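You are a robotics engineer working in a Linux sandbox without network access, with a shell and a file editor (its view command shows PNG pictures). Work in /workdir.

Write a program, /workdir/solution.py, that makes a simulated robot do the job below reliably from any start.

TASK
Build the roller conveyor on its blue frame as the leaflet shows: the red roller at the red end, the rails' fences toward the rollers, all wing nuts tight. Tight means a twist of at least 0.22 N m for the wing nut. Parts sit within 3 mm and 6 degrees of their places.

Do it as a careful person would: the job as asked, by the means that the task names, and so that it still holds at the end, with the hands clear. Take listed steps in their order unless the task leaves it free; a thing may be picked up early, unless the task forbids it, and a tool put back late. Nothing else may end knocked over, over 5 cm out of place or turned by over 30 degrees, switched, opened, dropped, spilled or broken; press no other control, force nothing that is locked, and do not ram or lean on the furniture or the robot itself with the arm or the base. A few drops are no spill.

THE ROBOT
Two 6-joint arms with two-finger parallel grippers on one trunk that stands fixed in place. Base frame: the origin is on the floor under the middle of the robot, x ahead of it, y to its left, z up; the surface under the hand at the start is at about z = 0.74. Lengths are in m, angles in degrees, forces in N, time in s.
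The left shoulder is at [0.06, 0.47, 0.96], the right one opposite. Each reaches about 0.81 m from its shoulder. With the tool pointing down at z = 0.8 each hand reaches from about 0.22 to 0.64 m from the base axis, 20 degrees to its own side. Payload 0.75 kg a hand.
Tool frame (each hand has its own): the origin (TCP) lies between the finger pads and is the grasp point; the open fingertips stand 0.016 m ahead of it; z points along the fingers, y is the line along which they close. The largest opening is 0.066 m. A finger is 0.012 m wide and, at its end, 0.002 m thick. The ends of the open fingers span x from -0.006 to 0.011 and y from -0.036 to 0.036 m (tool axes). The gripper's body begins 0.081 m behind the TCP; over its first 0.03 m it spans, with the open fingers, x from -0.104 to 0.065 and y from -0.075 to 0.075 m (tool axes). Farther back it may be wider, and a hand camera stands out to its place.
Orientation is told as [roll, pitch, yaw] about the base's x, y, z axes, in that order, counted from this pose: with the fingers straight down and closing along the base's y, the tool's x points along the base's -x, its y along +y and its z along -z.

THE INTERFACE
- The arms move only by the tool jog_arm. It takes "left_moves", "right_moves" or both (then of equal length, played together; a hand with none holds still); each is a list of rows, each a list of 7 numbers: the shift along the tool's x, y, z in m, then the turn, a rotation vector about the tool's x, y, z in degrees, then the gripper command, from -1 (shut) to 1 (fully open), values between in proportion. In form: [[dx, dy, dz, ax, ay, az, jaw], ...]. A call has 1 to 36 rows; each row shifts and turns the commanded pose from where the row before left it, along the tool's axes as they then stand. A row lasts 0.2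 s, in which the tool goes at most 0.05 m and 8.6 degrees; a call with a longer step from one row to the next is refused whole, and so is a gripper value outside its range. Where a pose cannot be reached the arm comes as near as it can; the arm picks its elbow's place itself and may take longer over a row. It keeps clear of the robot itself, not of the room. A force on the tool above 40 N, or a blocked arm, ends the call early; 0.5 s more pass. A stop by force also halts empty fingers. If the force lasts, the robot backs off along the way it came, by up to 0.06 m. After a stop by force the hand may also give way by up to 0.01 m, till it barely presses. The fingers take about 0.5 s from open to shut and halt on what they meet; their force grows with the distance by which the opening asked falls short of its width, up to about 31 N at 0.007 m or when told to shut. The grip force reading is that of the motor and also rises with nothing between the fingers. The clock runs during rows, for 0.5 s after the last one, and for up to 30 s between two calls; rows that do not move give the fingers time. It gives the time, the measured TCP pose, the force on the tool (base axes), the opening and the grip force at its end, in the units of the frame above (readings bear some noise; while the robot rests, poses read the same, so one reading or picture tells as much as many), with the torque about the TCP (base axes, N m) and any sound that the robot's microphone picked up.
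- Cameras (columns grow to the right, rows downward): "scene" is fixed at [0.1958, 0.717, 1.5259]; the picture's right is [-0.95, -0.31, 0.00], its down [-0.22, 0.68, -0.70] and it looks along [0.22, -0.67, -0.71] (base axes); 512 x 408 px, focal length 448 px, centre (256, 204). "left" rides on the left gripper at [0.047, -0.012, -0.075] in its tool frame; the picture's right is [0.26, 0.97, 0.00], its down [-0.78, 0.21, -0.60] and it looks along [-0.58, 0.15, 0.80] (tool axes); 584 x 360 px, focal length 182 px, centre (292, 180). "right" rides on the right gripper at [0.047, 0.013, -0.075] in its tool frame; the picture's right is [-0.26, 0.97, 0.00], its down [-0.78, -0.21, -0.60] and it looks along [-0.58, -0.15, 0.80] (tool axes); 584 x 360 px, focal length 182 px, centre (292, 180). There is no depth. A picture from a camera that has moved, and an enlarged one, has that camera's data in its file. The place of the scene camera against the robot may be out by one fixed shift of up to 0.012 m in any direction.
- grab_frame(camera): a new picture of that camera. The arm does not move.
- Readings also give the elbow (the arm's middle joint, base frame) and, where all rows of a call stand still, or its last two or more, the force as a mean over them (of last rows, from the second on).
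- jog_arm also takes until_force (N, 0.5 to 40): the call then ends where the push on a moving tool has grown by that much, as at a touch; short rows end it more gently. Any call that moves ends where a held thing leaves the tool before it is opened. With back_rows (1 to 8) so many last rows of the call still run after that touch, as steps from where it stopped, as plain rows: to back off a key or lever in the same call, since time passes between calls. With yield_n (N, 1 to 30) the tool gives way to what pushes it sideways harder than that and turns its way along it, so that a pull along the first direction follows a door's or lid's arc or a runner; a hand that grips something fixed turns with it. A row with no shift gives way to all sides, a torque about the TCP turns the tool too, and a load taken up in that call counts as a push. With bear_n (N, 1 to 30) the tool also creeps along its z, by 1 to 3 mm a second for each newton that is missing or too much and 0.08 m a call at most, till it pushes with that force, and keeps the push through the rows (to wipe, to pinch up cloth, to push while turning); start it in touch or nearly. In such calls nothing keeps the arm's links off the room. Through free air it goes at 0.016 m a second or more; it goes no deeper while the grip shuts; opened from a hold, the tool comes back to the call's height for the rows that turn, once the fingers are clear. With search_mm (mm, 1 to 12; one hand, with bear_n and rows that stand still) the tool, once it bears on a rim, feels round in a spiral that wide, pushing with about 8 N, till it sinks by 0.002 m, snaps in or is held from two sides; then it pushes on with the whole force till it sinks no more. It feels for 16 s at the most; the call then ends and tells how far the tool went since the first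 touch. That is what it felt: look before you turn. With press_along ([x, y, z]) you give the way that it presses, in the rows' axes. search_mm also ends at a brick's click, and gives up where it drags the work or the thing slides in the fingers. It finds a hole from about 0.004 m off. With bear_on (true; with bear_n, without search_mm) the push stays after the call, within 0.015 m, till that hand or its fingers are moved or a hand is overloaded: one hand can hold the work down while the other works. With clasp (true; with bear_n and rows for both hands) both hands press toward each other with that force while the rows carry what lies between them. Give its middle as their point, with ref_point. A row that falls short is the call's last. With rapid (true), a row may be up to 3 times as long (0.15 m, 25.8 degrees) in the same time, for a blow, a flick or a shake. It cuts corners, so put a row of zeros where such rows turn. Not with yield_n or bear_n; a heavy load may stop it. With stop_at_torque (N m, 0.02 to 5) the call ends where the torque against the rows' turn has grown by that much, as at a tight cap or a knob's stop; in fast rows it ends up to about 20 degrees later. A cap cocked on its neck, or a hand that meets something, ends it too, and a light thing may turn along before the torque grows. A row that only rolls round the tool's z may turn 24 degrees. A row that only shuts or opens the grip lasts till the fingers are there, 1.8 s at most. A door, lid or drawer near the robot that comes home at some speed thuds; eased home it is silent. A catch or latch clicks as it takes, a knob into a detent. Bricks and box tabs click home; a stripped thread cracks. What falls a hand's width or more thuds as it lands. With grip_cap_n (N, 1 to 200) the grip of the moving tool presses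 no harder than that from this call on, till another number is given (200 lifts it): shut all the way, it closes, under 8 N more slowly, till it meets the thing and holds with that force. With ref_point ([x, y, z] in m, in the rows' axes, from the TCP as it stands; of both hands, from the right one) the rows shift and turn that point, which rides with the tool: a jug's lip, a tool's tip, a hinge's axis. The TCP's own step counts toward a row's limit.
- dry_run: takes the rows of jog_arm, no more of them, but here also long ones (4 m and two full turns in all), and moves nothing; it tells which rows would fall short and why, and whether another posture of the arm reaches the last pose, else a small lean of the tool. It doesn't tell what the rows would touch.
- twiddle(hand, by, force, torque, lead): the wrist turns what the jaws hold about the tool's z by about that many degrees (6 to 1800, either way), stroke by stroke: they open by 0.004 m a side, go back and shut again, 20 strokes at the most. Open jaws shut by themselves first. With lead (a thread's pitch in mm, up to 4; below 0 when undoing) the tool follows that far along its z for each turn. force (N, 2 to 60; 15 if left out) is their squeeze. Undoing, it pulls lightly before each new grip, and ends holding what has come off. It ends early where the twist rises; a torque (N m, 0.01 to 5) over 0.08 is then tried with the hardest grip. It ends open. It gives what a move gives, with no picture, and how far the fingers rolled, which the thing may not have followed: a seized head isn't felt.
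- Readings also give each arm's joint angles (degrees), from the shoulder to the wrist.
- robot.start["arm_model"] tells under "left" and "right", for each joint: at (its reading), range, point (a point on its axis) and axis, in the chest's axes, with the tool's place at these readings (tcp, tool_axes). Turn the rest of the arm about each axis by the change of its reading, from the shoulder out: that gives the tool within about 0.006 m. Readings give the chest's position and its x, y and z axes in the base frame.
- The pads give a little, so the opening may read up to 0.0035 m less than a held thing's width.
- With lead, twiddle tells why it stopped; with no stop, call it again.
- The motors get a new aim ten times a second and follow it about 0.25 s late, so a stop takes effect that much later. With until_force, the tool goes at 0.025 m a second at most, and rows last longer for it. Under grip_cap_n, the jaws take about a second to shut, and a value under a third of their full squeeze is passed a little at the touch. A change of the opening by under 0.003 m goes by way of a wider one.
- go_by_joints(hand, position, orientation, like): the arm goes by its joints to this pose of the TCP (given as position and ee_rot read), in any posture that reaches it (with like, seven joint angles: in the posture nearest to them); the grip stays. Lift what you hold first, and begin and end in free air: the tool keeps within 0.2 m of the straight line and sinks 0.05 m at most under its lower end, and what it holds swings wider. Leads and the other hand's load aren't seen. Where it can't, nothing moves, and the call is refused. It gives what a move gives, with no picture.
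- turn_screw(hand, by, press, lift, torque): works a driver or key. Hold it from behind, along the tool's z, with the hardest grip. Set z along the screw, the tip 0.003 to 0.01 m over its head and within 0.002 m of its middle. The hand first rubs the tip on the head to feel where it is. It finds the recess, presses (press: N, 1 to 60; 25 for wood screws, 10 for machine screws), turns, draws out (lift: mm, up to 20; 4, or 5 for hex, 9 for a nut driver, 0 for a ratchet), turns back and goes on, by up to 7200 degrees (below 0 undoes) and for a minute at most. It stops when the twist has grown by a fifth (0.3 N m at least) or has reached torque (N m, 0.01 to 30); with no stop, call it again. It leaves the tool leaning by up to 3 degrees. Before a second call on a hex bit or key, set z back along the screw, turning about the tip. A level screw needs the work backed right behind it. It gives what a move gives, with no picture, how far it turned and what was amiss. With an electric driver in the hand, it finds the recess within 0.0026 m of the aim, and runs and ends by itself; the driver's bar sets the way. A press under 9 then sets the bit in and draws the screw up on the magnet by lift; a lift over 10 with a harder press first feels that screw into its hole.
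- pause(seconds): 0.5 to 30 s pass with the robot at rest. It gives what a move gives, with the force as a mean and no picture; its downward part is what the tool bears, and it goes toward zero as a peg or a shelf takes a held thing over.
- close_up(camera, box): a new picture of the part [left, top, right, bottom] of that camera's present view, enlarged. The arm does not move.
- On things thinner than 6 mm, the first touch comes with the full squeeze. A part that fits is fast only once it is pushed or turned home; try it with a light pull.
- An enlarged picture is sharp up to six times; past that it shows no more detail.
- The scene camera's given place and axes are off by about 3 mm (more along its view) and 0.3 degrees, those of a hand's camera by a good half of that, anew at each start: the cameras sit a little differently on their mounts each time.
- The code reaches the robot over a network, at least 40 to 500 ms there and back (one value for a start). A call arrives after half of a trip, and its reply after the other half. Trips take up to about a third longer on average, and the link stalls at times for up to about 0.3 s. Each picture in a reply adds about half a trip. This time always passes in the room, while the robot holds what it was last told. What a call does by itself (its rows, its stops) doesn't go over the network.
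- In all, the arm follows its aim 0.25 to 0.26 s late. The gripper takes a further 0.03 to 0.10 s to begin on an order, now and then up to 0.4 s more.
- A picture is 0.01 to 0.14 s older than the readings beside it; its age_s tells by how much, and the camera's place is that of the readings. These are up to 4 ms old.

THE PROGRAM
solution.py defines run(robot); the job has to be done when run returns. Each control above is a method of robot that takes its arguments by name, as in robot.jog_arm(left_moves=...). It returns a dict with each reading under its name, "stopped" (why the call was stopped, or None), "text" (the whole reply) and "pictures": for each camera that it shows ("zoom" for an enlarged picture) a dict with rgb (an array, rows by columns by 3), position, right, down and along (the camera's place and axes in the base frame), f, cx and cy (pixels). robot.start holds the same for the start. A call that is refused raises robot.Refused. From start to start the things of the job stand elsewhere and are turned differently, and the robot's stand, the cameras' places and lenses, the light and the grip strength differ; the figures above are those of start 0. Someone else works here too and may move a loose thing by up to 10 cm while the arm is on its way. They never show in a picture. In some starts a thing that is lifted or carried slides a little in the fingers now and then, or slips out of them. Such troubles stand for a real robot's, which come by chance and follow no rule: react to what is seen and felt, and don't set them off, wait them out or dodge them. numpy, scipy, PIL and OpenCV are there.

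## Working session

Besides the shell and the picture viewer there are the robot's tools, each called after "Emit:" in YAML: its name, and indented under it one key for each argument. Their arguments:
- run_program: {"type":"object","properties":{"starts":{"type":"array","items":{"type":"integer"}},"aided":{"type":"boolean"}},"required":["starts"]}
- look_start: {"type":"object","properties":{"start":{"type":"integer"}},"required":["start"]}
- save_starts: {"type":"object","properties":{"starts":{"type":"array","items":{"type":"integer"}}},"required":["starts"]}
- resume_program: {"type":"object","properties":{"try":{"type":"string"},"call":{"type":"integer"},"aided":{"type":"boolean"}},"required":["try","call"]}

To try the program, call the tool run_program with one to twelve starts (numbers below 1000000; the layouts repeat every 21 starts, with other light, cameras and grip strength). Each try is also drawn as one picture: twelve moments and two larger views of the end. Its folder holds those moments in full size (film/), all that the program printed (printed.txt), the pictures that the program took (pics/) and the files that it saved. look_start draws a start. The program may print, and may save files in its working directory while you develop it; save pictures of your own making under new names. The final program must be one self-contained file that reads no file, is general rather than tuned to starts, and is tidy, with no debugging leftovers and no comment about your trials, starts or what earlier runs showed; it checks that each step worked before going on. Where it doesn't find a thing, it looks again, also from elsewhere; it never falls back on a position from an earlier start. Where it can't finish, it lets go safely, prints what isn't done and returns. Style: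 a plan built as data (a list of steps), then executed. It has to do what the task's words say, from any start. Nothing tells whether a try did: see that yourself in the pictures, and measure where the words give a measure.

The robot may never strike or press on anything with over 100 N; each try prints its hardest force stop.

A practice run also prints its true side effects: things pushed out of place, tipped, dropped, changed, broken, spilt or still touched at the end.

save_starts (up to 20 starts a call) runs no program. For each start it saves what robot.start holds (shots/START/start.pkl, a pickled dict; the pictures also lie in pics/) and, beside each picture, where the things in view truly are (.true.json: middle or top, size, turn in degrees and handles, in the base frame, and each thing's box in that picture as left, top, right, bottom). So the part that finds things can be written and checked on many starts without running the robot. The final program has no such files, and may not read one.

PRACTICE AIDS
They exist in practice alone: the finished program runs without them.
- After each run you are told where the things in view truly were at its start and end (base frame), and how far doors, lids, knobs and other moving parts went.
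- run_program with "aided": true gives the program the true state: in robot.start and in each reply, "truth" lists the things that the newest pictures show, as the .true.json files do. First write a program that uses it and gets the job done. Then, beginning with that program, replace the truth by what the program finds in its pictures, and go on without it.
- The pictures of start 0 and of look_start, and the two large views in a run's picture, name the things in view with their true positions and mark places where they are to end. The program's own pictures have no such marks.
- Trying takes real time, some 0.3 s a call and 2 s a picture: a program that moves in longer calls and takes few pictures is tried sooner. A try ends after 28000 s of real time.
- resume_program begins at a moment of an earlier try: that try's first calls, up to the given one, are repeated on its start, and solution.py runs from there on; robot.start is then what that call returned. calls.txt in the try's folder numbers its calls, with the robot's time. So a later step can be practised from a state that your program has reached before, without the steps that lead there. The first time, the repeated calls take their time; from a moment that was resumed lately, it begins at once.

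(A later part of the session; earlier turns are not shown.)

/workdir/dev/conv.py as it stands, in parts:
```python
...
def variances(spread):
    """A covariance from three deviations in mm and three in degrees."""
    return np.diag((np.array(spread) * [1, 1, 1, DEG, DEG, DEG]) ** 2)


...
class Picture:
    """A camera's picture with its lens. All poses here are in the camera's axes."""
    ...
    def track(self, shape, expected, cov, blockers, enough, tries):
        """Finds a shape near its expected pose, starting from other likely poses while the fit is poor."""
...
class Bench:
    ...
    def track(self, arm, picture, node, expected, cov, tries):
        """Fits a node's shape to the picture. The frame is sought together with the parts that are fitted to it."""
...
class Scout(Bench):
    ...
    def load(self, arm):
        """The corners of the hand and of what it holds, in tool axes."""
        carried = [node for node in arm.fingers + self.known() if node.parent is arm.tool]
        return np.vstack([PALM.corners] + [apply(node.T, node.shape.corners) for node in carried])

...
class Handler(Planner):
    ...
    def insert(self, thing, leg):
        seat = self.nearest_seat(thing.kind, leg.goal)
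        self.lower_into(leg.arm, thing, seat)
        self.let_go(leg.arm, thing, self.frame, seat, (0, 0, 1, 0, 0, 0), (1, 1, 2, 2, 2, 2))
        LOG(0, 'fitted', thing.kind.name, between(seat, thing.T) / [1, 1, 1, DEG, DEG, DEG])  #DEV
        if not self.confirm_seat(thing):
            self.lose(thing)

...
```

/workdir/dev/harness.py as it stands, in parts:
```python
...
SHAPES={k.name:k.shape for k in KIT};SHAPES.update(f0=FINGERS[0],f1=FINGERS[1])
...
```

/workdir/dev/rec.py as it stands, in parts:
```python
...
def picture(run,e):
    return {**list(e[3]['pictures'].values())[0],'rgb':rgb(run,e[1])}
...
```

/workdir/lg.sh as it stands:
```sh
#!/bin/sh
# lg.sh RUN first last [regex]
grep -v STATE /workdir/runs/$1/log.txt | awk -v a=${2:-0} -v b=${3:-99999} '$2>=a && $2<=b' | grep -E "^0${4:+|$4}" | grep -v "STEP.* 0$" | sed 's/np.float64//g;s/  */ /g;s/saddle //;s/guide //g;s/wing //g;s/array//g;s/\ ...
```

Emit:
run_program:
  starts: [1,3,4,5,10,11,12,13,15,17,18,29]

```text
start 1: the program ran to its end; ended at 2342 s after 1543 calls; force stops 1, the hardest at 40 N; side effects: none; picture: runs/022_start1/film.png
truly, at the start (base frame, m): saddle bush middle [0.359, -0.266, 0.754], turned 85.0 degrees; saddle bush middle [0.628, -0.192, 0.754], turned 131.0 degrees; saddle bush middle [0.43, -0.164, 0.754], turned -80.0 degrees; saddle bush middle [0.348, -0.325, 0.754], turned 165.0 degrees; saddle bush middle [0.379, -0.169, 0.754], turned -108.0 degrees; saddle bush middle [0.618, -0.124, 0.754], turned 152.0 degrees; saddle bush middle [0.702, -0.209, 0.754], turned 168.0 degrees; saddle bush middle [0.441, -0.261, 0.754], turned -57.0 degrees; steel roller middle [0.329, 0.433, 0.775], turned -22.0 degrees; steel roller middle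 [0.53, 0.353, 0.775], turned -22.0 degrees; steel roller middle [0.463, 0.379, 0.775], turned -22.0 degrees; brake roller middle [0.396, 0.406, 0.775], turned -22.0 degrees; guide rail middle [0.352, 0.059, 0.755], turned -92.0 degrees; guide rail middle [0.283, 0.073, 0.755], turned -92.0 degrees; wing nut middle [0.308, -0.253, 0.75], turned -71.0 degrees; wing nut middle [0.492, -0.153, 0.75], turned -71.0 degrees
truly, at the end (base frame, m): saddle bush middle [0.579, 0.031, 0.786], turned -90.0 degrees; saddle bush middle [0.578, -0.039, 0.786], turned -90.0 degrees; saddle bush middle [0.58, 0.171, 0.786], turned -90.0 degrees; steel roller middle [0.508, 0.032, 0.789], turned -91.0 degrees; steel roller middle [0.509, 0.171, 0.789], turned -90.0 degrees; steel roller middle [0.51, 0.102, 0.789], turned -90.0 degrees; brake roller middle [0.506, -0.038, 0.789], turned -90.0 degrees; guide rail middle [0.435, 0.067, 0.815], turned 90.0 degrees; guide rail middle [0.586, 0.065, 0.815], turned -91.0 degrees; wing nut middle [0.433, -0.081, 0.814], turned 4.0 degrees; wing nut middle [0.587, 0.214, 0.814], turned 99.0 degrees; wing nut middle [0.585, -0.082, 0.814], turned 177.0 degrees; wing nut middle [0.435, 0.215, 0.814], turned -98.0 degrees; end disc middle [0.36, 0.545, 0.779], turned -90.0 degrees; ball bearing middle [0.36, 0.592, 0.775], turned -90.0 degrees; brass spacer middle [0.36, 0.646, 0.765], turned -90.0 degrees
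Trying to set a saddle bush into its notch: the saddle bush is not where it was thought to be.
Trying to put a guide rail over its studs: the guide rail does not go in.
Trying to screw a wing nut tight at the red end: the wing nut is not where it was thought to be.
Trying to slide the conveyor back to where the frame stood: the left arm was stopped: stopped in row 2 (left hand): the force on the tool passed its limit at 40 N (the readings are from after the stop); the commanded pose is now the measured one.
cpu 113 s, 193 MB

start 3: the program ran to its end; ended at 1993 s after 1206 calls; force stops 0; side effects: guide rail is still touched; picture: runs/022_start3/film.png
truly, at the start (base frame, m): saddle bush middle [0.316, -0.148, 0.754], turned -67.0 degrees; saddle bush middle [0.411, -0.216, 0.754], turned 127.0 degrees; saddle bush middle [0.269, -0.16, 0.754], turned -175.0 degrees; saddle bush middle [0.602, -0.189, 0.754], turned 172.0 degrees; saddle bush middle [0.309, -0.327, 0.754], turned 165.0 degrees; saddle bush middle [0.532, -0.138, 0.754], turned 121.0 degrees; saddle bush middle [0.471, -0.239, 0.754], turned 113.0 degrees; saddle bush middle [0.645, -0.082, 0.754], turned -79.0 degrees; steel roller middle [0.305, 0.347, 0.775], turned -4.0 degrees; steel roller middle [0.52, 0.33, 0.775], turned -4.0 degrees; steel roller middle [0.449, 0.336, 0.775], turned -4.0 degrees; brake roller middle [0.377, 0.341, 0.775], turned -4.0 degrees; guide rail middle [0.376, 0.016, 0.755], turned -96.0 degrees; guide rail middle [0.297, 0.071, 0.755], turned -90.0 degrees; wing nut middle [0.4, -0.293, 0.75], turned 24.0 degrees; wing nut middle [0.35, -0.249, 0.75], turned -91.0 degrees
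truly, at the end (base frame, m): saddle bush middle [0.548, -0.034, 0.786], turned 91.0 degrees; steel roller middle [0.477, 0.034, 0.789], turned 91.0 degrees; steel roller middle [0.474, 0.174, 0.789], turned 91.0 degrees; steel roller middle [0.476, 0.105, 0.789], turned 91.0 degrees; brake roller middle [0.48, -0.035, 0.789], turned 91.0 degrees; guide rail middle [0.552, 0.071, 0.815], turned -89.0 degrees; guide rail middle [0.401, 0.061, 0.84], turned 91.0 degrees; wing nut middle [0.4, -0.293, 0.75], turned 24.0 degrees; wing nut middle [0.35, -0.249, 0.75], turned -91.0 degrees; wing nut middle [0.592, 0.313, 0.75], turned 0.0 degrees; wing nut middle [0.575, 0.421, 0.75], turned 0.0 degrees; conveyor frame middle [0.476, 0.07, 0.779], turned -89.0 degrees; roller cradle middle [0.413, 0.339, 0.752], turned -95.0 degrees; leaflet middle [0.775, 0.194, 0.873], turned -80.0 degrees
Trying to put a guide rail over its studs: the guide rail does not go in.
Trying to put a guide rail over its studs: the guide rail does not go in.
Trying to put a guide rail over its studs: the guide rail does not go in.
Trying to put a guide rail over its studs: the guide rail does not go in.
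gave up at 16 put a guide rail over its studs
cpu 116 s, 194 MB

start 4: the program ran to its end; ended at 2203 s after 1263 calls; force stops 0; side effects: none; picture: runs/022_start4/film.png
truly, at the start (base frame, m): saddle bush middle [0.41, -0.213, 0.754], turned 94.0 degrees; saddle bush middle [0.528, -0.113, 0.754], turned -174.0 degrees; saddle bush middle [0.534, -0.176, 0.754], turned -120.0 degrees; saddle bush middle [0.363, -0.176, 0.754], turned -48.0 degrees; saddle bush middle [0.643, -0.33, 0.754], turned 94.0 degrees; saddle bush middle [0.414, -0.276, 0.754], turned -169.0 degrees; saddle bush middle [0.357, -0.228, 0.754], turned -173.0 degrees; saddle bush middle [0.287, -0.144, 0.754], turned -27.0 degrees; steel roller middle [0.392, 0.379, 0.775], turned -2.0 degrees; steel roller middle [0.608, 0.371, 0.775], turned -2.0 degrees; steel roller middle [0.536, 0.374, 0.775], turned -2.0 degrees; brake roller middle [0.464, 0.376, 0.775], turned -2.0 degrees; guide rail middle [0.379, 0.053, 0.755], turned -89.0 degrees; guide rail middle [0.327, 0.056, 0.755], turned 90.0 degrees; wing nut middle [0.461, -0.181, 0.75], turned 3.0 degrees; wing nut middle [0.413, -0.162, 0.75], turned -86.0 degrees
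truly, at the end (base frame, m): saddle bush middle [0.566, -0.046, 0.786], turned -91.0 degrees; saddle bush middle [0.568, 0.024, 0.786], turned -91.0 degrees; steel roller middle [0.499, 0.026, 0.789], turned 89.0 degrees; steel roller middle [0.503, 0.165, 0.789], turned 89.0 degrees; steel roller middle [0.501, 0.096, 0.789], turned 89.0 degrees; brake roller middle [0.495, -0.044, 0.789], turned -91.0 degrees; guide rail middle [0.576, 0.058, 0.815], turned -91.0 degrees; guide rail middle [0.422, 0.061, 0.815], turned 89.0 degrees; wing nut middle [0.578, 0.207, 0.814], turned -77.0 degrees; wing nut middle [0.572, -0.089, 0.814], turned -8.0 degrees; wing nut middle [0.42, -0.086, 0.814], turned -169.0 degrees; wing nut middle [0.426, 0.21, 0.814], turned 90.0 degrees; roller cradle middle [0.5, 0.375, 0.752], turned -92.0 degrees
Trying to bring the red end within reach: the left arm was stopped: stopped in row 2 (left hand): the arm was blocked; the commanded pose is now the measured one.
Trying to slide the conveyor back to where the frame stood: the left arm was stopped: stopped in row 2 (left hand): the arm was blocked; the commanded pose is now the measured one.
Trying to slide the conveyor back to where the frame stood: the left arm was stopped: stopped in row 2 (left hand): the arm was blocked; the commanded pose is now the measured one.
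cpu 88 s, 193 MB

start 5: the program ran to its end; ended at 1892 s after 1363 calls; force stops 1, the hardest at 40 N; side effects: none; picture: runs/022_start5/film.png
truly, at the start (base frame, m): saddle bush middle [0.456, -0.385, 0.754], turned 87.0 degrees; saddle bush middle [0.627, -0.372, 0.754], turned -111.0 degrees; saddle bush middle [0.397, -0.243, 0.754], turned 175.0 degrees; saddle bush middle [0.523, -0.239, 0.754], turned -115.0 degrees; saddle bush middle [0.523, -0.285, 0.754], turned 74.0 degrees; saddle bush middle [0.339, -0.311, 0.754], turned 113.0 degrees; saddle bush middle [0.441, -0.333, 0.754], turned 90.0 degrees; saddle bush middle [0.289, -0.284, 0.754], turned -76.0 degrees; steel roller middle [0.384, 0.283, 0.775], turned -2.0 degrees; steel roller middle [0.6, 0.274, 0.775], turned -2.0 degrees; steel roller middle [0.528, 0.277, 0.775], turned -2.0 degrees; brake roller middle [0.456, 0.28, 0.775], turned -2.0 degrees; guide rail middle [0.368, -0.046, 0.755], turned -87.0 degrees; guide rail middle [0.293, -0.016, 0.755], turned -90.0 degrees; wing nut middle [0.479, -0.312, 0.75], turned -92.0 degrees; wing nut middle [0.394, -0.391, 0.75], turned 135.0 degrees
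truly, at the end (base frame, m): saddle bush middle [0.433, 0.075, 0.786], turned -87.0 degrees; saddle bush middle [0.576, 0.012, 0.786], turned -87.0 degrees; saddle bush middle [0.584, -0.127, 0.786], turned -87.0 degrees; saddle bush middle [0.444, -0.135, 0.786], turned -87.0 degrees; saddle bush middle [0.44, -0.065, 0.786], turned 93.0 degrees; saddle bush middle [0.573, 0.082, 0.786], turned 93.0 degrees; saddle bush middle [0.58, -0.057, 0.786], turned 93.0 degrees; steel roller middle [0.512, -0.062, 0.789], turned -87.0 degrees; steel roller middle [0.503, 0.078, 0.789], turned 93.0 degrees; steel roller middle [0.508, 0.008, 0.789], turned 93.0 degrees; brake roller middle [0.512, -0.131, 0.789], turned -87.0 degrees; guide rail middle [0.432, -0.031, 0.815], turned 93.0 degrees; guide rail middle [0.586, -0.022, 0.815], turned -87.0 degrees; wing nut middle [0.593, -0.17, 0.814], turned -12.0 degrees; wing nut middle [0.441, -0.178, 0.814], turned 0.0 degrees; wing nut middle [0.577, 0.126, 0.814], turned -80.0 degrees
Trying to set a saddle bush into its notch: the saddle bush does not go in.
Trying to bring the blue end within reach: the right arm was stopped: stopped in row 2 (right hand): the arm was blocked; the commanded pose is now the measured one.
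Trying to slide the conveyor back to where the frame stood: the right arm was stopped: stopped in row 2 (right hand): the force on the tool passed its limit at 40 N (the readings are from after the stop); the commanded pose is now the measured one.
cpu 93 s, 192 MB

start 10: the program ran to its end; ended at 1784 s after 1277 calls; force stops 0; side effects: none; picture: runs/022_start10/film.png
truly, at the start (base frame, m): saddle bush middle [0.326, -0.288, 0.754], turned -133.0 degrees; saddle bush middle [0.4, -0.255, 0.754], turned 122.0 degrees; saddle bush middle [0.444, -0.302, 0.754], turned 114.0 degrees; saddle bush middle [0.416, -0.348, 0.754], turned -24.0 degrees; saddle bush middle [0.629, -0.073, 0.754], turned -109.0 degrees; saddle bush middle [0.397, -0.406, 0.754], turned 6.0 degrees; saddle bush middle [0.561, -0.353, 0.754], turned 16.0 degrees; saddle bush middle [0.326, -0.352, 0.754], turned -128.0 degrees; steel roller middle [0.378, 0.246, 0.775], turned 22.0 degrees; steel roller middle [0.578, 0.328, 0.775], turned 22.0 degrees; steel roller middle [0.511, 0.301, 0.775], turned 22.0 degrees; brake roller middle [0.444, 0.274, 0.775], turned 22.0 degrees; guide rail middle [0.36, -0.039, 0.755], turned -93.0 degrees; guide rail middle [0.294, -0.048, 0.755], turned -89.0 degrees; wing nut middle [0.292, -0.397, 0.75], turned -177.0 degrees; wing nut middle [0.545, -0.299, 0.75], turned 130.0 degrees
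truly, at the end (base frame, m): saddle bush middle [0.595, -0.141, 0.786], turned -90.0 degrees; saddle bush middle [0.595, -0.071, 0.786], turned -90.0 degrees; saddle bush middle [0.455, -0.072, 0.786], turned 90.0 degrees; saddle bush middle [0.455, -0.142, 0.786], turned 90.0 degrees; saddle bush middle [0.594, -0.001, 0.786], turned 90.0 degrees; saddle bush middle [0.454, 0.068, 0.786], turned -90.0 degrees; steel roller middle [0.525, -0.072, 0.789], turned 90.0 degrees; steel roller middle [0.521, 0.068, 0.789], turned 90.0 degrees; steel roller middle [0.524, -0.002, 0.789], turned 90.0 degrees; brake roller middle [0.523, -0.141, 0.789], turned -90.0 degrees; guide rail middle [0.602, -0.036, 0.815], turned -90.0 degrees; guide rail middle [0.45, -0.038, 0.815], turned 90.0 degrees; wing nut middle [0.602, -0.183, 0.814], turned -10.0 degrees; wing nut middle [0.45, -0.185, 0.814], turned 0.0 degrees; wing nut middle [0.448, 0.111, 0.814], turned -104.0 degrees; wing nut middle [0.6, 0.113, 0.814], turned -91.0 degrees
Trying to set a saddle bush into its notch: the saddle bush is not where it was thought to be.
cpu 99 s, 194 MB

start 11: the program ran to its end; ended at 1915 s after 1264 calls; force stops 1, the hardest at 40 N; side effects: none; picture: runs/022_start11/film.png
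truly, at the start (base frame, m): saddle bush middle [0.618, -0.148, 0.754], turned 99.0 degrees; saddle bush middle [0.518, -0.256, 0.754], turned 127.0 degrees; saddle bush middle [0.416, -0.232, 0.754], turned -179.0 degrees; saddle bush middle [0.441, -0.152, 0.754], turned -170.0 degrees; saddle bush middle [0.414, -0.331, 0.754], turned -126.0 degrees; saddle bush middle [0.633, 0.026, 0.754], turned -131.0 degrees; saddle bush middle [0.357, -0.198, 0.754], turned -94.0 degrees; saddle bush middle [0.679, -0.292, 0.754], turned 7.0 degrees; steel roller middle [0.391, 0.391, 0.775], turned 8.0 degrees; steel roller middle [0.605, 0.42, 0.775], turned 8.0 degrees; steel roller middle [0.534, 0.41, 0.775], turned 8.0 degrees; brake roller middle [0.463, 0.4, 0.775], turned 8.0 degrees; guide rail middle [0.377, 0.035, 0.755], turned -94.0 degrees; guide rail middle [0.309, -0.05, 0.755], turned -94.0 degrees; wing nut middle [0.352, -0.275, 0.75], turned -60.0 degrees; wing nut middle [0.495, -0.135, 0.75], turned 85.0 degrees
truly, at the end (base frame, m): saddle bush middle [0.559, 0.176, 0.786], turned 90.0 degrees; saddle bush middle [0.559, -0.034, 0.786], turned -90.0 degrees; saddle bush middle [0.559, 0.106, 0.786], turned 90.0 degrees; saddle bush middle [0.559, 0.036, 0.786], turned -90.0 degrees; saddle bush middle [0.419, 0.176, 0.786], turned -90.0 degrees; steel roller middle [0.488, 0.036, 0.789], turned 90.0 degrees; steel roller middle [0.487, 0.175, 0.789], turned 90.0 degrees; steel roller middle [0.488, 0.105, 0.789], turned 90.0 degrees; brake roller middle [0.487, -0.034, 0.789], turned 90.0 degrees; guide rail middle [0.566, 0.071, 0.815], turned -90.0 degrees; guide rail middle [0.414, 0.071, 0.815], turned 90.0 degrees; wing nut middle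 [0.414, -0.077, 0.814], turned 10.0 degrees; wing nut middle [0.566, -0.077, 0.814], turned 176.0 degrees; wing nut middle [0.414, 0.219, 0.814], turned 85.0 degrees; wing nut middle [0.566, 0.219, 0.814], turned 101.0 degrees; end disc middle [0.36, 0.545, 0.779], turned -90.0 degrees
Trying to set a saddle bush into its notch: the saddle bush is not where it was thought to be.
Trying to set a saddle bush into its notch: the saddle bush is not where it was thought to be.
Trying to slide the conveyor back to where the frame stood: the left arm was stopped: stopped in row 2 (left hand): the force on the tool passed its limit at 40 N (the readings are from after the stop); the commanded pose is now the measured one.
cpu 88 s, 194 MB

start 12: the program ran to its end; ended at 1844 s after 1300 calls; force stops 0; side effects: none; picture: runs/022_start12/film.png
truly, at the start (base frame, m): saddle bush middle [0.445, -0.296, 0.754], turned -174.0 degrees; saddle bush middle [0.381, -0.276, 0.754], turned -149.0 degrees; saddle bush middle [0.353, -0.357, 0.754], turned -90.0 degrees; saddle bush middle [0.501, -0.22, 0.754], turned 124.0 degrees; saddle bush middle [0.643, -0.257, 0.754], turned 145.0 degrees; saddle bush middle [0.462, -0.342, 0.754], turned -88.0 degrees; saddle bush middle [0.393, -0.423, 0.754], turned 129.0 degrees; saddle bush middle [0.677, -0.367, 0.754], turned 97.0 degrees; steel roller middle [0.476, 0.268, 0.775], turned 12.0 degrees; steel roller middle [0.688, 0.312, 0.775], turned 12.0 degrees; steel roller middle [0.617, 0.297, 0.775], turned 12.0 degrees; brake roller middle [0.547, 0.283, 0.775], turned 12.0 degrees; guide rail middle [0.421, -0.058, 0.755], turned -85.0 degrees; guide rail middle [0.345, -0.071, 0.755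], turned -92.0 degrees; wing nut middle [0.41, -0.35, 0.75], turned -71.0 degrees; wing nut middle [0.581, -0.323, 0.75], turned -137.0 degrees
truly, at the end (base frame, m): saddle bush middle [0.486, -0.133, 0.786], turned -91.0 degrees; saddle bush middle [0.625, -0.136, 0.786], turned -91.0 degrees; saddle bush middle [0.626, -0.066, 0.786], turned 89.0 degrees; saddle bush middle [0.486, -0.064, 0.786], turned -91.0 degrees; saddle bush middle [0.627, 0.004, 0.786], turned 89.0 degrees; saddle bush middle [0.628, 0.074, 0.786], turned 89.0 degrees; steel roller middle [0.555, -0.065, 0.789], turned -91.0 degrees; steel roller middle [0.556, 0.075, 0.789], turned 89.0 degrees; steel roller middle [0.555, 0.005, 0.789], turned 89.0 degrees; brake roller middle [0.554, -0.135, 0.789], turned -92.0 degrees; guide rail middle [0.481, -0.029, 0.815], turned 89.0 degrees; guide rail middle [0.634, -0.03, 0.815], turned -91.0 degrees; wing nut middle [0.478, -0.176, 0.814], turned -8.0 degrees; wing nut middle [0.636, 0.117, 0.814], turned -85.0 degrees; wing nut middle [0.484, 0.12, 0.814], turned 5.0 degrees; wing nut middle [0.63, -0.179, 0.814], turned 159.0 degrees
Trying to set a saddle bush into its notch: the saddle bush is not where it was thought to be.
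Trying to screw a wing nut tight at the red end: the wing nut is not where it was thought to be.
cpu 112 s, 192 MB

start 13: the program ran to its end; ended at 1444 s after 933 calls; force stops 0; side effects: none; picture: runs/022_start13/film.png
truly, at the start (base frame, m): saddle bush middle [0.467, -0.248, 0.754], turned -11.0 degrees; saddle bush middle [0.345, -0.306, 0.754], turned 122.0 degrees; saddle bush middle [0.639, -0.209, 0.754], turned -74.0 degrees; saddle bush middle [0.644, -0.11, 0.754], turned -78.0 degrees; saddle bush middle [0.544, -0.257, 0.754], turned 10.0 degrees; saddle bush middle [0.43, -0.347, 0.754], turned 81.0 degrees; saddle bush middle [0.356, -0.383, 0.754], turned -94.0 degrees; saddle bush middle [0.566, -0.362, 0.754], turned 91.0 degrees; steel roller middle [0.328, 0.258, 0.775], turned -4.0 degrees; steel roller middle [0.543, 0.241, 0.775], turned -4.0 degrees; steel roller middle [0.471, 0.247, 0.775], turned -4.0 degrees; brake roller middle [0.4, 0.252, 0.775], turned -4.0 degrees; guide rail middle [0.377, -0.008, 0.755], turned -96.0 degrees; guide rail middle [0.296, -0.054, 0.755], turned -89.0 degrees; wing nut middle [0.292, -0.314, 0.75], turned 89.0 degrees; wing nut middle [0.45, -0.403, 0.75], turned -35.0 degrees
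truly, at the end (base frame, m): saddle bush middle [0.378, 0.077, 0.786], turned -89.0 degrees; saddle bush middle [0.519, 0.009, 0.786], turned -89.0 degrees; saddle bush middle [0.379, 0.007, 0.786], turned 91.0 degrees; saddle bush middle [0.38, -0.132, 0.786], turned 90.0 degrees; saddle bush middle [0.379, -0.063, 0.786], turned -89.0 degrees; saddle bush middle [0.52, -0.131, 0.786], turned 90.0 degrees; steel roller middle [0.45, -0.062, 0.789], turned -90.0 degrees; steel roller middle [0.449, 0.078, 0.789], turned 91.0 degrees; steel roller middle [0.449, 0.008, 0.789], turned 91.0 degrees; brake roller middle [0.451, -0.131, 0.789], turned 90.0 degrees; guide rail middle [0.347, -0.119, 0.803], turned 127.0 degrees; guide rail middle [0.525, -0.025, 0.815], turned -89.0 degrees; wing nut middle [0.292, -0.314, 0.75], turned 89.0 degrees; wing nut middle [0.45, -0.403, 0.75], turned -35.0 degrees; wing nut middle [0.602, 0.314, 0.75], turned -61.0 degrees; conveyor frame middle [0.449, -0.027, 0.779], turned -89.0 degrees
Trying to set a saddle bush into its notch: the saddle bush is not where it was thought to be.
Trying to set a saddle bush into its notch: the saddle bush is not where it was thought to be.
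Trying to set a saddle bush into its notch: the saddle bush is not where it was thought to be.
Trying to put a guide rail over its studs: the guide rail is not where it was thought to be.
Trying to put a guide rail over its studs: the frame cannot be brought within reach.
Trying to put a guide rail over its studs: the frame cannot be brought within reach.
Trying to put a guide rail over its studs: the frame cannot be brought within reach.
gave up at 16 put a guide rail over its studs
cpu 139 s, 202 MB

start 15: the program ran to its end; ended at 2024 s after 1448 calls; force stops 1, the hardest at 40 N; side effects: none; picture: runs/022_start15/film.png
truly, at the start (base frame, m): saddle bush middle [0.534, -0.288, 0.754], turned -57.0 degrees; saddle bush middle [0.523, -0.212, 0.754], turned 5.0 degrees; saddle bush middle [0.358, -0.194, 0.754], turned -59.0 degrees; saddle bush middle [0.354, -0.248, 0.754], turned 73.0 degrees; saddle bush middle [0.634, -0.124, 0.754], turned -47.0 degrees; saddle bush middle [0.336, -0.315, 0.754], turned 126.0 degrees; saddle bush middle [0.452, -0.297, 0.754], turned -31.0 degrees; saddle bush middle [0.615, -0.275, 0.754], turned -23.0 degrees; steel roller middle [0.404, 0.29, 0.775], turned -1.0 degrees; steel roller middle [0.62, 0.288, 0.775], turned -1.0 degrees; steel roller middle [0.548, 0.289, 0.775], turned -1.0 degrees; brake roller middle [0.476, 0.29, 0.775], turned -1.0 degrees; guide rail middle [0.369, 0.013, 0.755], turned -93.0 degrees; guide rail middle [0.295, -0.122, 0.755], turned 89.0 degrees; wing nut middle [0.391, -0.357, 0.75], turned -37.0 degrees; wing nut middle [0.399, -0.428, 0.75], turned -23.0 degrees
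truly, at the end (base frame, m): saddle bush middle [0.583, -0.062, 0.786], turned 88.0 degrees; saddle bush middle [0.448, 0.082, 0.786], turned -92.0 degrees; saddle bush middle [0.588, 0.078, 0.786], turned -92.0 degrees; saddle bush middle [0.586, 0.008, 0.786], turned 88.0 degrees; steel roller middle [0.512, -0.061, 0.789], turned 88.0 degrees; steel roller middle [0.515, 0.079, 0.789], turned 88.0 degrees; steel roller middle [0.513, 0.009, 0.789], turned 88.0 degrees; brake roller middle [0.509, -0.13, 0.789], turned -92.0 degrees; guide rail middle [0.439, -0.023, 0.815], turned 88.0 degrees; guide rail middle [0.591, -0.028, 0.815], turned -92.0 degrees; wing nut middle [0.587, -0.175, 0.814], turned 164.0 degrees; wing nut middle [0.596, 0.121, 0.814], turned -93.0 degrees; wing nut middle [0.444, 0.125, 0.814], turned -104.0 degrees; conveyor frame middle [0.515, -0.025, 0.779], turned -92.0 degrees; ball bearing middle [0.36, 0.492, 0.775], turned -90.0 degrees; end disc middle [0.36, 0.445, 0.779], turned -90.0 degrees
Trying to lay the other parts ready for the hands that will fit them: the red roller is not where it was thought to be.
Trying to slide the conveyor back to where the frame stood: the right arm was stopped: stopped in row 2 (right hand): the arm was blocked; the commanded pose is now the measured one.
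Trying to slide the conveyor back to where the frame stood: the right arm was stopped: stopped in row 2 (right hand): the arm was blocked; the commanded pose is now the measured one.
Trying to slide the conveyor back to where the frame stood: the right arm was stopped: stopped in row 2 (right hand): the force on the tool passed its limit at 40 N (the readings are from after the stop); the commanded pose is now the measured one.
Trying to slide the conveyor back to where the frame stood: the right arm was stopped: stopped in row 2 (right hand): the arm was blocked; the commanded pose is now the measured one.
gave up at 23 slide the conveyor back to where the frame stood
cpu 105 s, 196 MB

start 17: the program ran to its end; ended at 2358 s after 1366 calls; force stops 0; side effects: none; picture: runs/022_start17/film.png
truly, at the start (base frame, m): saddle bush middle [0.302, -0.246, 0.754], turned -47.0 degrees; saddle bush middle [0.675, -0.208, 0.754], turned -14.0 degrees; saddle bush middle [0.53, -0.201, 0.754], turned -159.0 degrees; saddle bush middle [0.35, -0.137, 0.754], turned 10.0 degrees; saddle bush middle [0.476, -0.272, 0.754], turned 62.0 degrees; saddle bush middle [0.416, -0.162, 0.754], turned 19.0 degrees; saddle bush middle [0.298, -0.135, 0.754], turned -2.0 degrees; saddle bush middle [0.626, -0.236, 0.754], turned -161.0 degrees; steel roller middle [0.322, 0.43, 0.775], turned -2.0 degrees; steel roller middle [0.538, 0.421, 0.775], turned -2.0 degrees; steel roller middle [0.466, 0.424, 0.775], turned -2.0 degrees; brake roller middle [0.394, 0.427, 0.775], turned -2.0 degrees; guide rail middle [0.362, 0.07, 0.755], turned -89.0 degrees; guide rail middle [0.289, 0.075, 0.755], turned -86.0 degrees; wing nut middle [0.503, -0.158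, 0.75], turned 7.0 degrees; wing nut middle [0.421, -0.107, 0.75], turned 144.0 degrees
truly, at the end (base frame, m): saddle bush middle [0.577, 0.227, 0.786], turned 91.0 degrees; saddle bush middle [0.578, 0.157, 0.786], turned 91.0 degrees; saddle bush middle [0.579, 0.087, 0.786], turned -89.0 degrees; steel roller middle [0.51, 0.086, 0.789], turned 91.0 degrees; steel roller middle [0.504, 0.225, 0.789], turned 91.0 degrees; steel roller middle [0.509, 0.155, 0.789], turned 91.0 degrees; brake roller middle [0.509, 0.016, 0.789], turned 91.0 degrees; guide rail middle [0.433, 0.119, 0.815], turned 91.0 degrees; guide rail middle [0.586, 0.123, 0.815], turned -89.0 degrees; wing nut middle [0.43, 0.267, 0.814], turned 95.0 degrees; wing nut middle [0.436, -0.028, 0.814], turned -162.0 degrees; wing nut middle [0.582, 0.271, 0.814], turned -75.0 degrees; wing nut middle [0.588, -0.025, 0.814], turned -176.0 degrees; end disc middle [0.36, 0.595, 0.779], turned -90.0 degrees; ball bearing middle [0.36, 0.642, 0.775], turned -90.0 degrees; bearing cradle middle [0.36, 0.65, 0.753], turned -90.0 degrees
cpu 88 s, 194 MB

start 18: the program ran to its end; ended at 2172 s after 1351 calls; force stops 1, the hardest at 40 N; side effects: none; picture: runs/022_start18/film.png
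truly, at the start (base frame, m): saddle bush middle [0.516, -0.147, 0.754], turned 25.0 degrees; saddle bush middle [0.573, -0.261, 0.754], turned 123.0 degrees; saddle bush middle [0.467, -0.156, 0.754], turned 170.0 degrees; saddle bush middle [0.341, -0.113, 0.754], turned -134.0 degrees; saddle bush middle [0.327, 0.073, 0.754], turned 36.0 degrees; saddle bush middle [0.504, -0.337, 0.754], turned -165.0 degrees; saddle bush middle [0.359, -0.184, 0.754], turned -57.0 degrees; saddle bush middle [0.404, -0.183, 0.754], turned -176.0 degrees; steel roller middle [0.451, 0.361, 0.775], turned 24.0 degrees; steel roller middle [0.649, 0.448, 0.775], turned 24.0 degrees; steel roller middle [0.583, 0.419, 0.775], turned 24.0 degrees; brake roller middle [0.517, 0.39, 0.775], turned 24.0 degrees; guide rail middle [0.386, 0.057, 0.755], turned -89.0 degrees; guide rail middle [0.279, 0.154, 0.755], turned -91.0 degrees; wing nut middle [0.4, -0.257, 0.75], turned -180.0 degrees; wing nut middle [0.488, -0.259, 0.75], turned 142.0 degrees
truly, at the end (base frame, m): saddle bush middle [0.559, -0.053, 0.786], turned 80.0 degrees; saddle bush middle [0.594, 0.154, 0.786], turned 80.0 degrees; saddle bush middle [0.582, 0.085, 0.786], turned 80.0 degrees; saddle bush middle [0.571, 0.016, 0.786], turned -100.0 degrees; steel roller middle [0.503, 0.028, 0.789], turned 80.0 degrees; steel roller middle [0.525, 0.166, 0.789], turned 81.0 degrees; steel roller middle [0.514, 0.097, 0.789], turned 80.0 degrees; brake roller middle [0.488, -0.04, 0.789], turned 80.0 degrees; guide rail middle [0.584, 0.048, 0.815], turned -100.0 degrees; guide rail middle [0.434, 0.074, 0.815], turned 80.0 degrees; wing nut middle [0.558, -0.097, 0.814], turned 41.0 degrees; wing nut middle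 [0.408, -0.071, 0.814], turned 68.0 degrees; wing nut middle [0.608, 0.195, 0.814], turned -92.0 degrees; wing nut middle [0.458, 0.221, 0.814], turned 79.0 degrees; end disc middle [0.36, 0.545, 0.779], turned -90.0 degrees; ball bearing middle [0.36, 0.592, 0.775], turned -90.0 degrees
Trying to slide the conveyor back to where the frame stood: the left arm was stopped: stopped in row 2 (left hand): the force on the tool passed its limit at 40 N (the readings are from after the stop); the commanded pose is now the measured one.
cpu 100 s, 196 MB

start 29: the program ran to its end; ended at 1902 s after 1299 calls; force stops 0; side effects: none; picture: runs/022_start29/film.png
truly, at the start (base frame, m): saddle bush middle [0.504, -0.032, 0.754], turned -68.0 degrees; saddle bush middle [0.409, -0.045, 0.754], turned -23.0 degrees; saddle bush middle [0.571, -0.065, 0.754], turned 125.0 degrees; saddle bush middle [0.321, -0.184, 0.754], turned 159.0 degrees; saddle bush middle [0.295, -0.234, 0.754], turned -84.0 degrees; saddle bush middle [0.469, -0.218, 0.754], turned 129.0 degrees; saddle bush middle [0.586, 0.136, 0.754], turned -90.0 degrees; saddle bush middle [0.475, -0.175, 0.754], turned -180.0 degrees; steel roller middle [0.282, 0.435, 0.775], turned 4.0 degrees; steel roller middle [0.498, 0.449, 0.775], turned 4.0 degrees; steel roller middle [0.426, 0.444, 0.775], turned 4.0 degrees; brake roller middle [0.354, 0.439, 0.775], turned 4.0 degrees; guide rail middle [0.326, 0.112, 0.755], turned -89.0 degrees; guide rail middle [0.257, 0.11, 0.755], turned 90.0 degrees; wing nut middle [0.369, -0.109, 0.75], turned 157.0 degrees; wing nut middle [0.489, -0.076, 0.75], turned 178.0 degrees
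truly, at the end (base frame, m): saddle bush middle [0.529, 0.137, 0.786], turned -87.0 degrees; saddle bush middle [0.533, 0.067, 0.786], turned -87.0 degrees; saddle bush middle [0.386, 0.2, 0.786], turned 93.0 degrees; saddle bush middle [0.393, 0.061, 0.786], turned -87.0 degrees; saddle bush middle [0.523, 0.277, 0.786], turned -87.0 degrees; saddle bush middle [0.39, 0.13, 0.786], turned 93.0 degrees; saddle bush middle [0.526, 0.207, 0.786], turned 93.0 degrees; steel roller middle [0.459, 0.134, 0.789], turned 93.0 degrees; steel roller middle [0.45, 0.273, 0.789], turned 93.0 degrees; steel roller middle [0.457, 0.203, 0.789], turned 93.0 degrees; brake roller middle [0.461, 0.064, 0.789], turned 93.0 degrees; guide rail middle [0.535, 0.173, 0.815], turned -87.0 degrees; guide rail middle [0.383, 0.164, 0.815], turned 93.0 degrees; wing nut middle [0.39, 0.017, 0.814], turned 29.0 degrees; wing nut middle [0.527, 0.32, 0.814], turned -70.0 degrees; wing nut middle [0.542, 0.025, 0.814], turned -169.0 degrees
cpu 94 s, 191 MB
```

```bash
cd /workdir; for r in 10 15 17 29 5; do echo == $r; grep -E "^0.*fitted (steel|red)" runs/022_start$r/log.txt | cut -c1-100; done; for r in 1 3 4 5 10 11 12 13 15 17 18 29; do echo -n "$r: "; grep -E "^0.*(BLOCKED|fitted|started)" runs/022_start$r/log.txt | awk '{printf "%s", $4=="BLOCKED"?"x":$4=="started"?"n":substr($6,1,2)=="bu"?"b":substr($6,1,2)=="ro"?"o":"R"}'; echo; done
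```

```text
== 10
0 641 872s fitted steel roller [-1.09  0.73  0.65  0.02 -0.09 -0.11]
0 669 907s fitted steel roller [ 0.7   0.28  0.45  0.   -0.28  0.  ]
0 697 940s fitted steel roller [ 1.8   0.63  0.53 -0.01  0.25  0.18]
0 723 974s fitted red roller [-1.29 -0.53  1.03 -0.13 -0.49 -0.3 ]
== 15
0 714 983s fitted steel roller [ 0.15  1.47  0.27  0.01  0.07 -0.02]
0 743 1020s fitted steel roller [-0.13 -0.08  0.12  0.05 -0.34  0.27]
0 774 1061s fitted steel roller [-0.42 -0.6   0.3  -0.03  0.26  0.08]
0 806 1101s fitted red roller [ 0.   -0.96  1.31  0.13 -0.5  -0.38]
== 17
0 665 1139s fitted steel roller [-1.04 -0.1  -0.22  0.03 -0.04  0.07]
0 694 1186s fitted steel roller [ 0.95  0.39  0.03 -0.03 -0.12  0.15]
0 726 1236s fitted steel roller [-2.09 -0.47  0.27 -0.    0.33  0.03]
0 753 1281s fitted red roller [-1.17  0.33  0.71  0.02 -0.01  0.23]
== 29
0 651 929s fitted steel roller [-0.21 -0.    0.02 -0.11  0.78  0.14]
0 675 964s fitted steel roller [ 0.52 -0.28  0.5  -0.01  0.3  -0.  ]
0 705 1004s fitted steel roller [-0.12 -0.71  0.33 -0.09  0.06 -0.09]
0 733 1042s fitted red roller [ 0.37 -0.26  0.78 -0.03 -0.2  -0.04]
== 5
0 720 957s fitted steel roller [ 1.74 -0.71 -0.32  0.02  0.5  -0.02]
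0 747 992s fitted steel roller [ 1.17 -0.23 -0.27 -0.01 -1.17  0.05]
0 784 1038s fitted steel roller [-2.17  0.38  0.59 -0.07 -0.64  0.15]
0 812 1074s fitted red roller [ 0.18  0.71  0.81  0.15  0.59 -0.41]
1: bbbxxbbbbboooxoxxxxxxxxxRRnnnn
3: bxxxbbbbxbbbooooxxxRxxxxxxxxxxxxxxxxxxxx
4: bbbbbbbboooxoRRnnxnn
5: bbbxxbbxxxxxbbbooooxRRnnnn
10: bbbbbxxbbbooooxxRRnnnn
11: bbbbbbbbxooooRRnnnn
12: bbbbbbbbooooRRnnnn
13: bbbxbbbbboxxoooRxxx
15: bbbbbxbbxxbooooRRnnnn
17: bbbxbbbbbooooRRnnnn
18: bbbxbbbbbooooRRnnxxnn
29: xxbxxbbxbbbbbooooRRnnnn
```

```bash
cd /workdir && ./lg.sh 022_start3 700 | tail -42 | cut -c1-110; ./lg.sh 022_start13 760 | tail -22
```

```text
727 1301s pick steel roller [443 333 35] left cost 0.08 lean 0 w 40 to [469 102 49]
756 1349s fitted steel roller [-0.92 -0.06 -0.18 0.02 0.23 0.13]
756 1349s pick steel roller [515 327 35] left cost 0.07 lean 0 w 40 to [468 172 49]
782 1392s fitted steel roller [-0.2 0.06 0.74 0.06 -0.47 0.13]
782 1392s pick red roller [373 339 35] left cost 2.00 lean 20 w 40 to [471 -39 49]
814 1446s fitted red roller [-0.11 0.1 1.22 -0.04 0.63 -0.29]
814 1446s pick rail [327 37 0] left cost 1.58 lean 20 w 3 to [546 68 60]
834 1478s BLOCKED [-1.95 1.18 -18 ]
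847 1493s BLOCKED [-0.55 1.38 -14.09]
871 1528s BLOCKED [-0.44 1.17 -7.7 ]
887 1549s fitted rail [0.25 0.24 1.08 0.05 -0.36 0.2 ]
887 1549s pick rail [291 58 0] left cost 0.19 lean 0 w 3 to [395 67 60]
905 1580s BLOCKED [-2.02 2.76 -17.81]
916 1592s BLOCKED [-1.37 0.93 -18.06]
926 1602s BLOCKED [-1.11 2.02 -18.62]
942 1621s BLOCKED [-1.65 1.19 -18.72]
953 1633s BLOCKED [-2.19 2.88 -18.56]
954 1634s TROUBLE the rail does not go in
954 1634s STEP 16 put a rail over its studs 1
965 1658s pick rail [292 59 0] left cost 0.19 lean 0 w 3 to [394 66 60]
987 1694s BLOCKED [-1.74 1.75 -18.61]
997 1705s BLOCKED [-0.77 1.46 -19.08]
1008 1717s BLOCKED [-0.34 0.14 -19.03]
1019 1729s BLOCKED [-1.77 2.02 -19.22]
1031 1742s BLOCKED [-0.52 0.78 -19.01]
1032 1744s TROUBLE the rail does not go in
1032 1744s STEP 16 put a rail over its studs 2
1043 1768s pick rail [291 59 0] left cost 0.77 lean 0 w 3 to [394 66 60]
1070 1813s BLOCKED [-0.45 0.95 -17.51]
1083 1827s BLOCKED [-1.53 2.04 -18.21]
1097 1843s BLOCKED [-2.05 2.21 -18.3 ]
1109 1856s BLOCKED [-1.36 2.07 -17.97]
1125 1874s BLOCKED [-1.54 1.7 -18.07]
1126 1876s TROUBLE the rail does not go in
1126 1876s STEP 16 put a rail over its studs 3
1137 1902s pick rail [292 59 0] left cost 0.92 lean 0 w 3 to [394 66 60]
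1160 1943s BLOCKED [-0.67 1.42 -17.04]
1172 1956s BLOCKED [-1.61 1.74 -17.34]
1183 1968s BLOCKED [-1.66 1.95 -17.07]
1193 1978s BLOCKED [-0.83 1.22 -17.29]
1205 1991s BLOCKED [-1.82 2.31 -17.09]
1206 1993s TROUBLE the rail does not go in
774 1203s fitted steel roller [0.8 0.41 0.79 -0.04 0.19 -0.04]
774 1203s pick red roller [445 -263 20] right cost 0.01 lean 0 w 40 to [449 -134 50]
803 1247s fitted red roller [1.4 1.05 0.88 0.03 -0.05 -0.23]
803 1247s pick rail [296 -55 0] right cost 1.89 lean 20 w 3 to [524 -29 60]
831 1286s fitted rail [-0.15 -0.25 1.46 -0.19 -0.1 -0 ]
831 1286s pick rail [334 -95 -0] right cost 0.20 lean 0 w 3 to [372 -30 60]
856 1323s BLOCKED [-1.05 -0.64 -5.77]
872 1340s BLOCKED [-0.59 -1.01 -8.21]
888 1358s BLOCKED [-1.28 -2.52 -5.45]
905 1378s TROUBLE the rail is not where it was thought to be
905 1378s STEP 16 put a rail over its studs 1
929 1428s TROUBLE the frame cannot be brought within reach
929 1428s STEP 16 put a rail over its studs 2
931 1438s TROUBLE the frame cannot be brought within reach
931 1438s STEP 16 put a rail over its studs 3
933 1443s TROUBLE the frame cannot be brought within reach
```

```bash
cd /workdir && export OMP_NUM_THREADS=1 OPENBLAS_NUM_THREADS=1 && cat dev/show.py | head -30; cat > dev/drift.py <<'E'
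"""drift.py RUN : axial offsets of the rollers in every look at the frame"""
import sys;sys.path.insert(0,'/workdir/dev')
from show import *
run=sys.argv[1];L=load(run);pics={e[1]:e for e in L if e[0] in('grab_frame','close_up')}
ev=[(int(l.split()[1]),' '.join(l.split()[3:8])) for l in open(f'/workdir/runs/{run}/log.txt') if l[0]=='0' and l.split()[3] in('fitted','started','tight','slide','TROUBLE','BLOCKED')]
out=[]
for e in L:
    if e[0]=='fit' and e[2]['kind']=='frame' and e[2]['quality']>.6:
        n=e[1];k=e[2];nro=sum(1 for c,t in ev if c<n and 'fitted' in t and 'roller' in t);nra=sum(1 for c,t in ev if c<n and 'fitted guide' in t)
        if not nro:continue
        p=Picture(picture(run,pics[n]));F=k['T'];seats=(STEEL_SEATS+[RED_SEAT])[:nro]
        bl=[(SHAPES[s],T) for s,T in k['blockers']]+[(FRAME.shape,F)]+[(s.kind.shape,F@s.T) for s in BUSH_SEATS+RAIL_SEATS[:nra]];r=[]
        for s in seats:
            seen=p.track(s.kind.shape,F@s.T,variances((2.5,.3,.3,.1,.2,.2)),bl+[(o.kind.shape,F@o.T) for o in seats if o is not s],.9,5)
            r.append('%5.1f'%(inv(F)@seen.T)[0,3] if seen.quality>.6 and seen.share>.35 else '    .')
        out.append((n,' '.join(r)))
first=out[0][0]
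for c,t in sorted(out+[x for x in ev if x[0]>=first]):print(c,t)
E
python3 dev/drift.py 022_start29
```

```text
"""show.py run call[,call...] [cols] : overlays of the fits noted at these calls (raw with r suffix)"""
import sys;sys.path.insert(0,'/workdir/dev')
from harness import *
from rec import *
def overlay(p,items,blockers=(),k=1,im=None):
    if im is None:im=cv2.resize(p.rgb.astype(np.uint8),None,fx=k,fy=k,interpolation=cv2.INTER_CUBIC)
    for shape,T,*col in items:
        i=p.outline(shape,T,blockers)[0]
        for u,v in (p.pixels(apply(T,shape.points[i]))+.5)*k-.5:cv2.circle(im,(int(u*16),int(v*16)),10,col[0] if col else(0,255,0),-1,cv2.LINE_AA,4)
    return im
def show(run,calls,cols=3,out='/tmp/m.png',scale=1):
    L=load(run);pics={e[1]:e for e in L if e[0] in('grab_frame','close_up')};ims=[]
    for c in calls:
        raw=str(c).endswith('r');n=int(str(c).rstrip('ra'));n=max(k for k in pics if k<=n);p=Picture(picture(run,pics[n]));im=p.rgb.astype(np.uint8).copy();y=14
        cv2.putText(im,f'{n}',(4,y),0,.5,(255,255,0),1,cv2.LINE_AA)
        for e in L:
            if e[0]=='fit' and e[1]==n and not raw:
                k=e[2];bl=[(SHAPES[s],T) for s,T in k['blockers']]
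                if k.get('T0') is not None and k['quality']<.6:overlay(p,[(SHAPES[k['kind']],k['T0'],(255,0,255))],bl,im=im)
                if str(c).endswith('a'):overlay(p,[(s_,T_,(0,255,255)) for s_,T_ in bl],im=im)
                overlay(p,[(SHAPES[k['kind']],k['T'])],bl,im=im);cv2.putText(im,f"{k['tag']} {k['quality']:.2f}",(44,y),0,.5,(255,255,0),1,cv2.LINE_AA);y+=15
        ims.append(im if scale==1 else cv2.resize(im,None,fx=scale,fy=scale,interpolation=cv2.INTER_AREA))
    sheet(ims,out,cols)
if __name__=='__main__':show(sys.argv[1],sys.argv[2].split(','),int(sys.argv[3]) if len(sys.argv)>3 else 3,scale=float(sys.argv[4]) if len(sys.argv)>4 else 1)
662     .
665     .
675 fitted steel roller [ 0.52
693     .     .
696     .     .
705 fitted steel roller [-0.12 -0.71
717   1.2   0.6     .
722   1.2   0.6     .
733 fitted red roller [ 0.37
745   1.1   0.2     .     .
749   1.1   0.0     .     .
768 fitted guide rail [ 0.13
780     .  -0.6     .     .
783     .  -0.7     .     .
794 fitted guide rail [-0.15 -0.29
807     .   0.0  -0.2     .
812     .   0.1  -0.2     .
821 started [-0.2 0.5 -2.7] rose
858     .     .     .     .
876     .     .     .     .
893     .  -1.3   1.3     .
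895 tight 10 62.75
910     .     .     .     .
913     .     .     .     .
924 started [-0.64 0.62 -2.52] rose
927     .     .     .     .
947     .     .     .     .
966     .     .     .     .
985     .     .     .     .
1005     .     .  -1.1     .
1007 tight 10 63.36
1009   0.7  -0.1     .     .
1012     .  -0.0     .     .
1016 slide -88 left 0.02
1055     .     .     .     .
1059     .     .     .     .
1066 started [-0.2 0.86 -0.49] rose
1069     .     .     .     .
1089     .     .     .     .
1110     .     .     .     .
1135     .     .     .     .
1153     .     .     .     .
1155 tight 10 63.64
1169     .     .     .   2.9
1180 started [ 0.73 -0.83 -2.77]
1183     .     .     .   3.0
1202     .     .     .   2.2
1218     .     .     .   2.0
1238     .     .     .   2.6
1253     .     .     .     .
1255 tight 10 63.71
1258     .   2.3     .     .
1262     .   1.6     .     .
1264 slide 161.09 left 0.03
```

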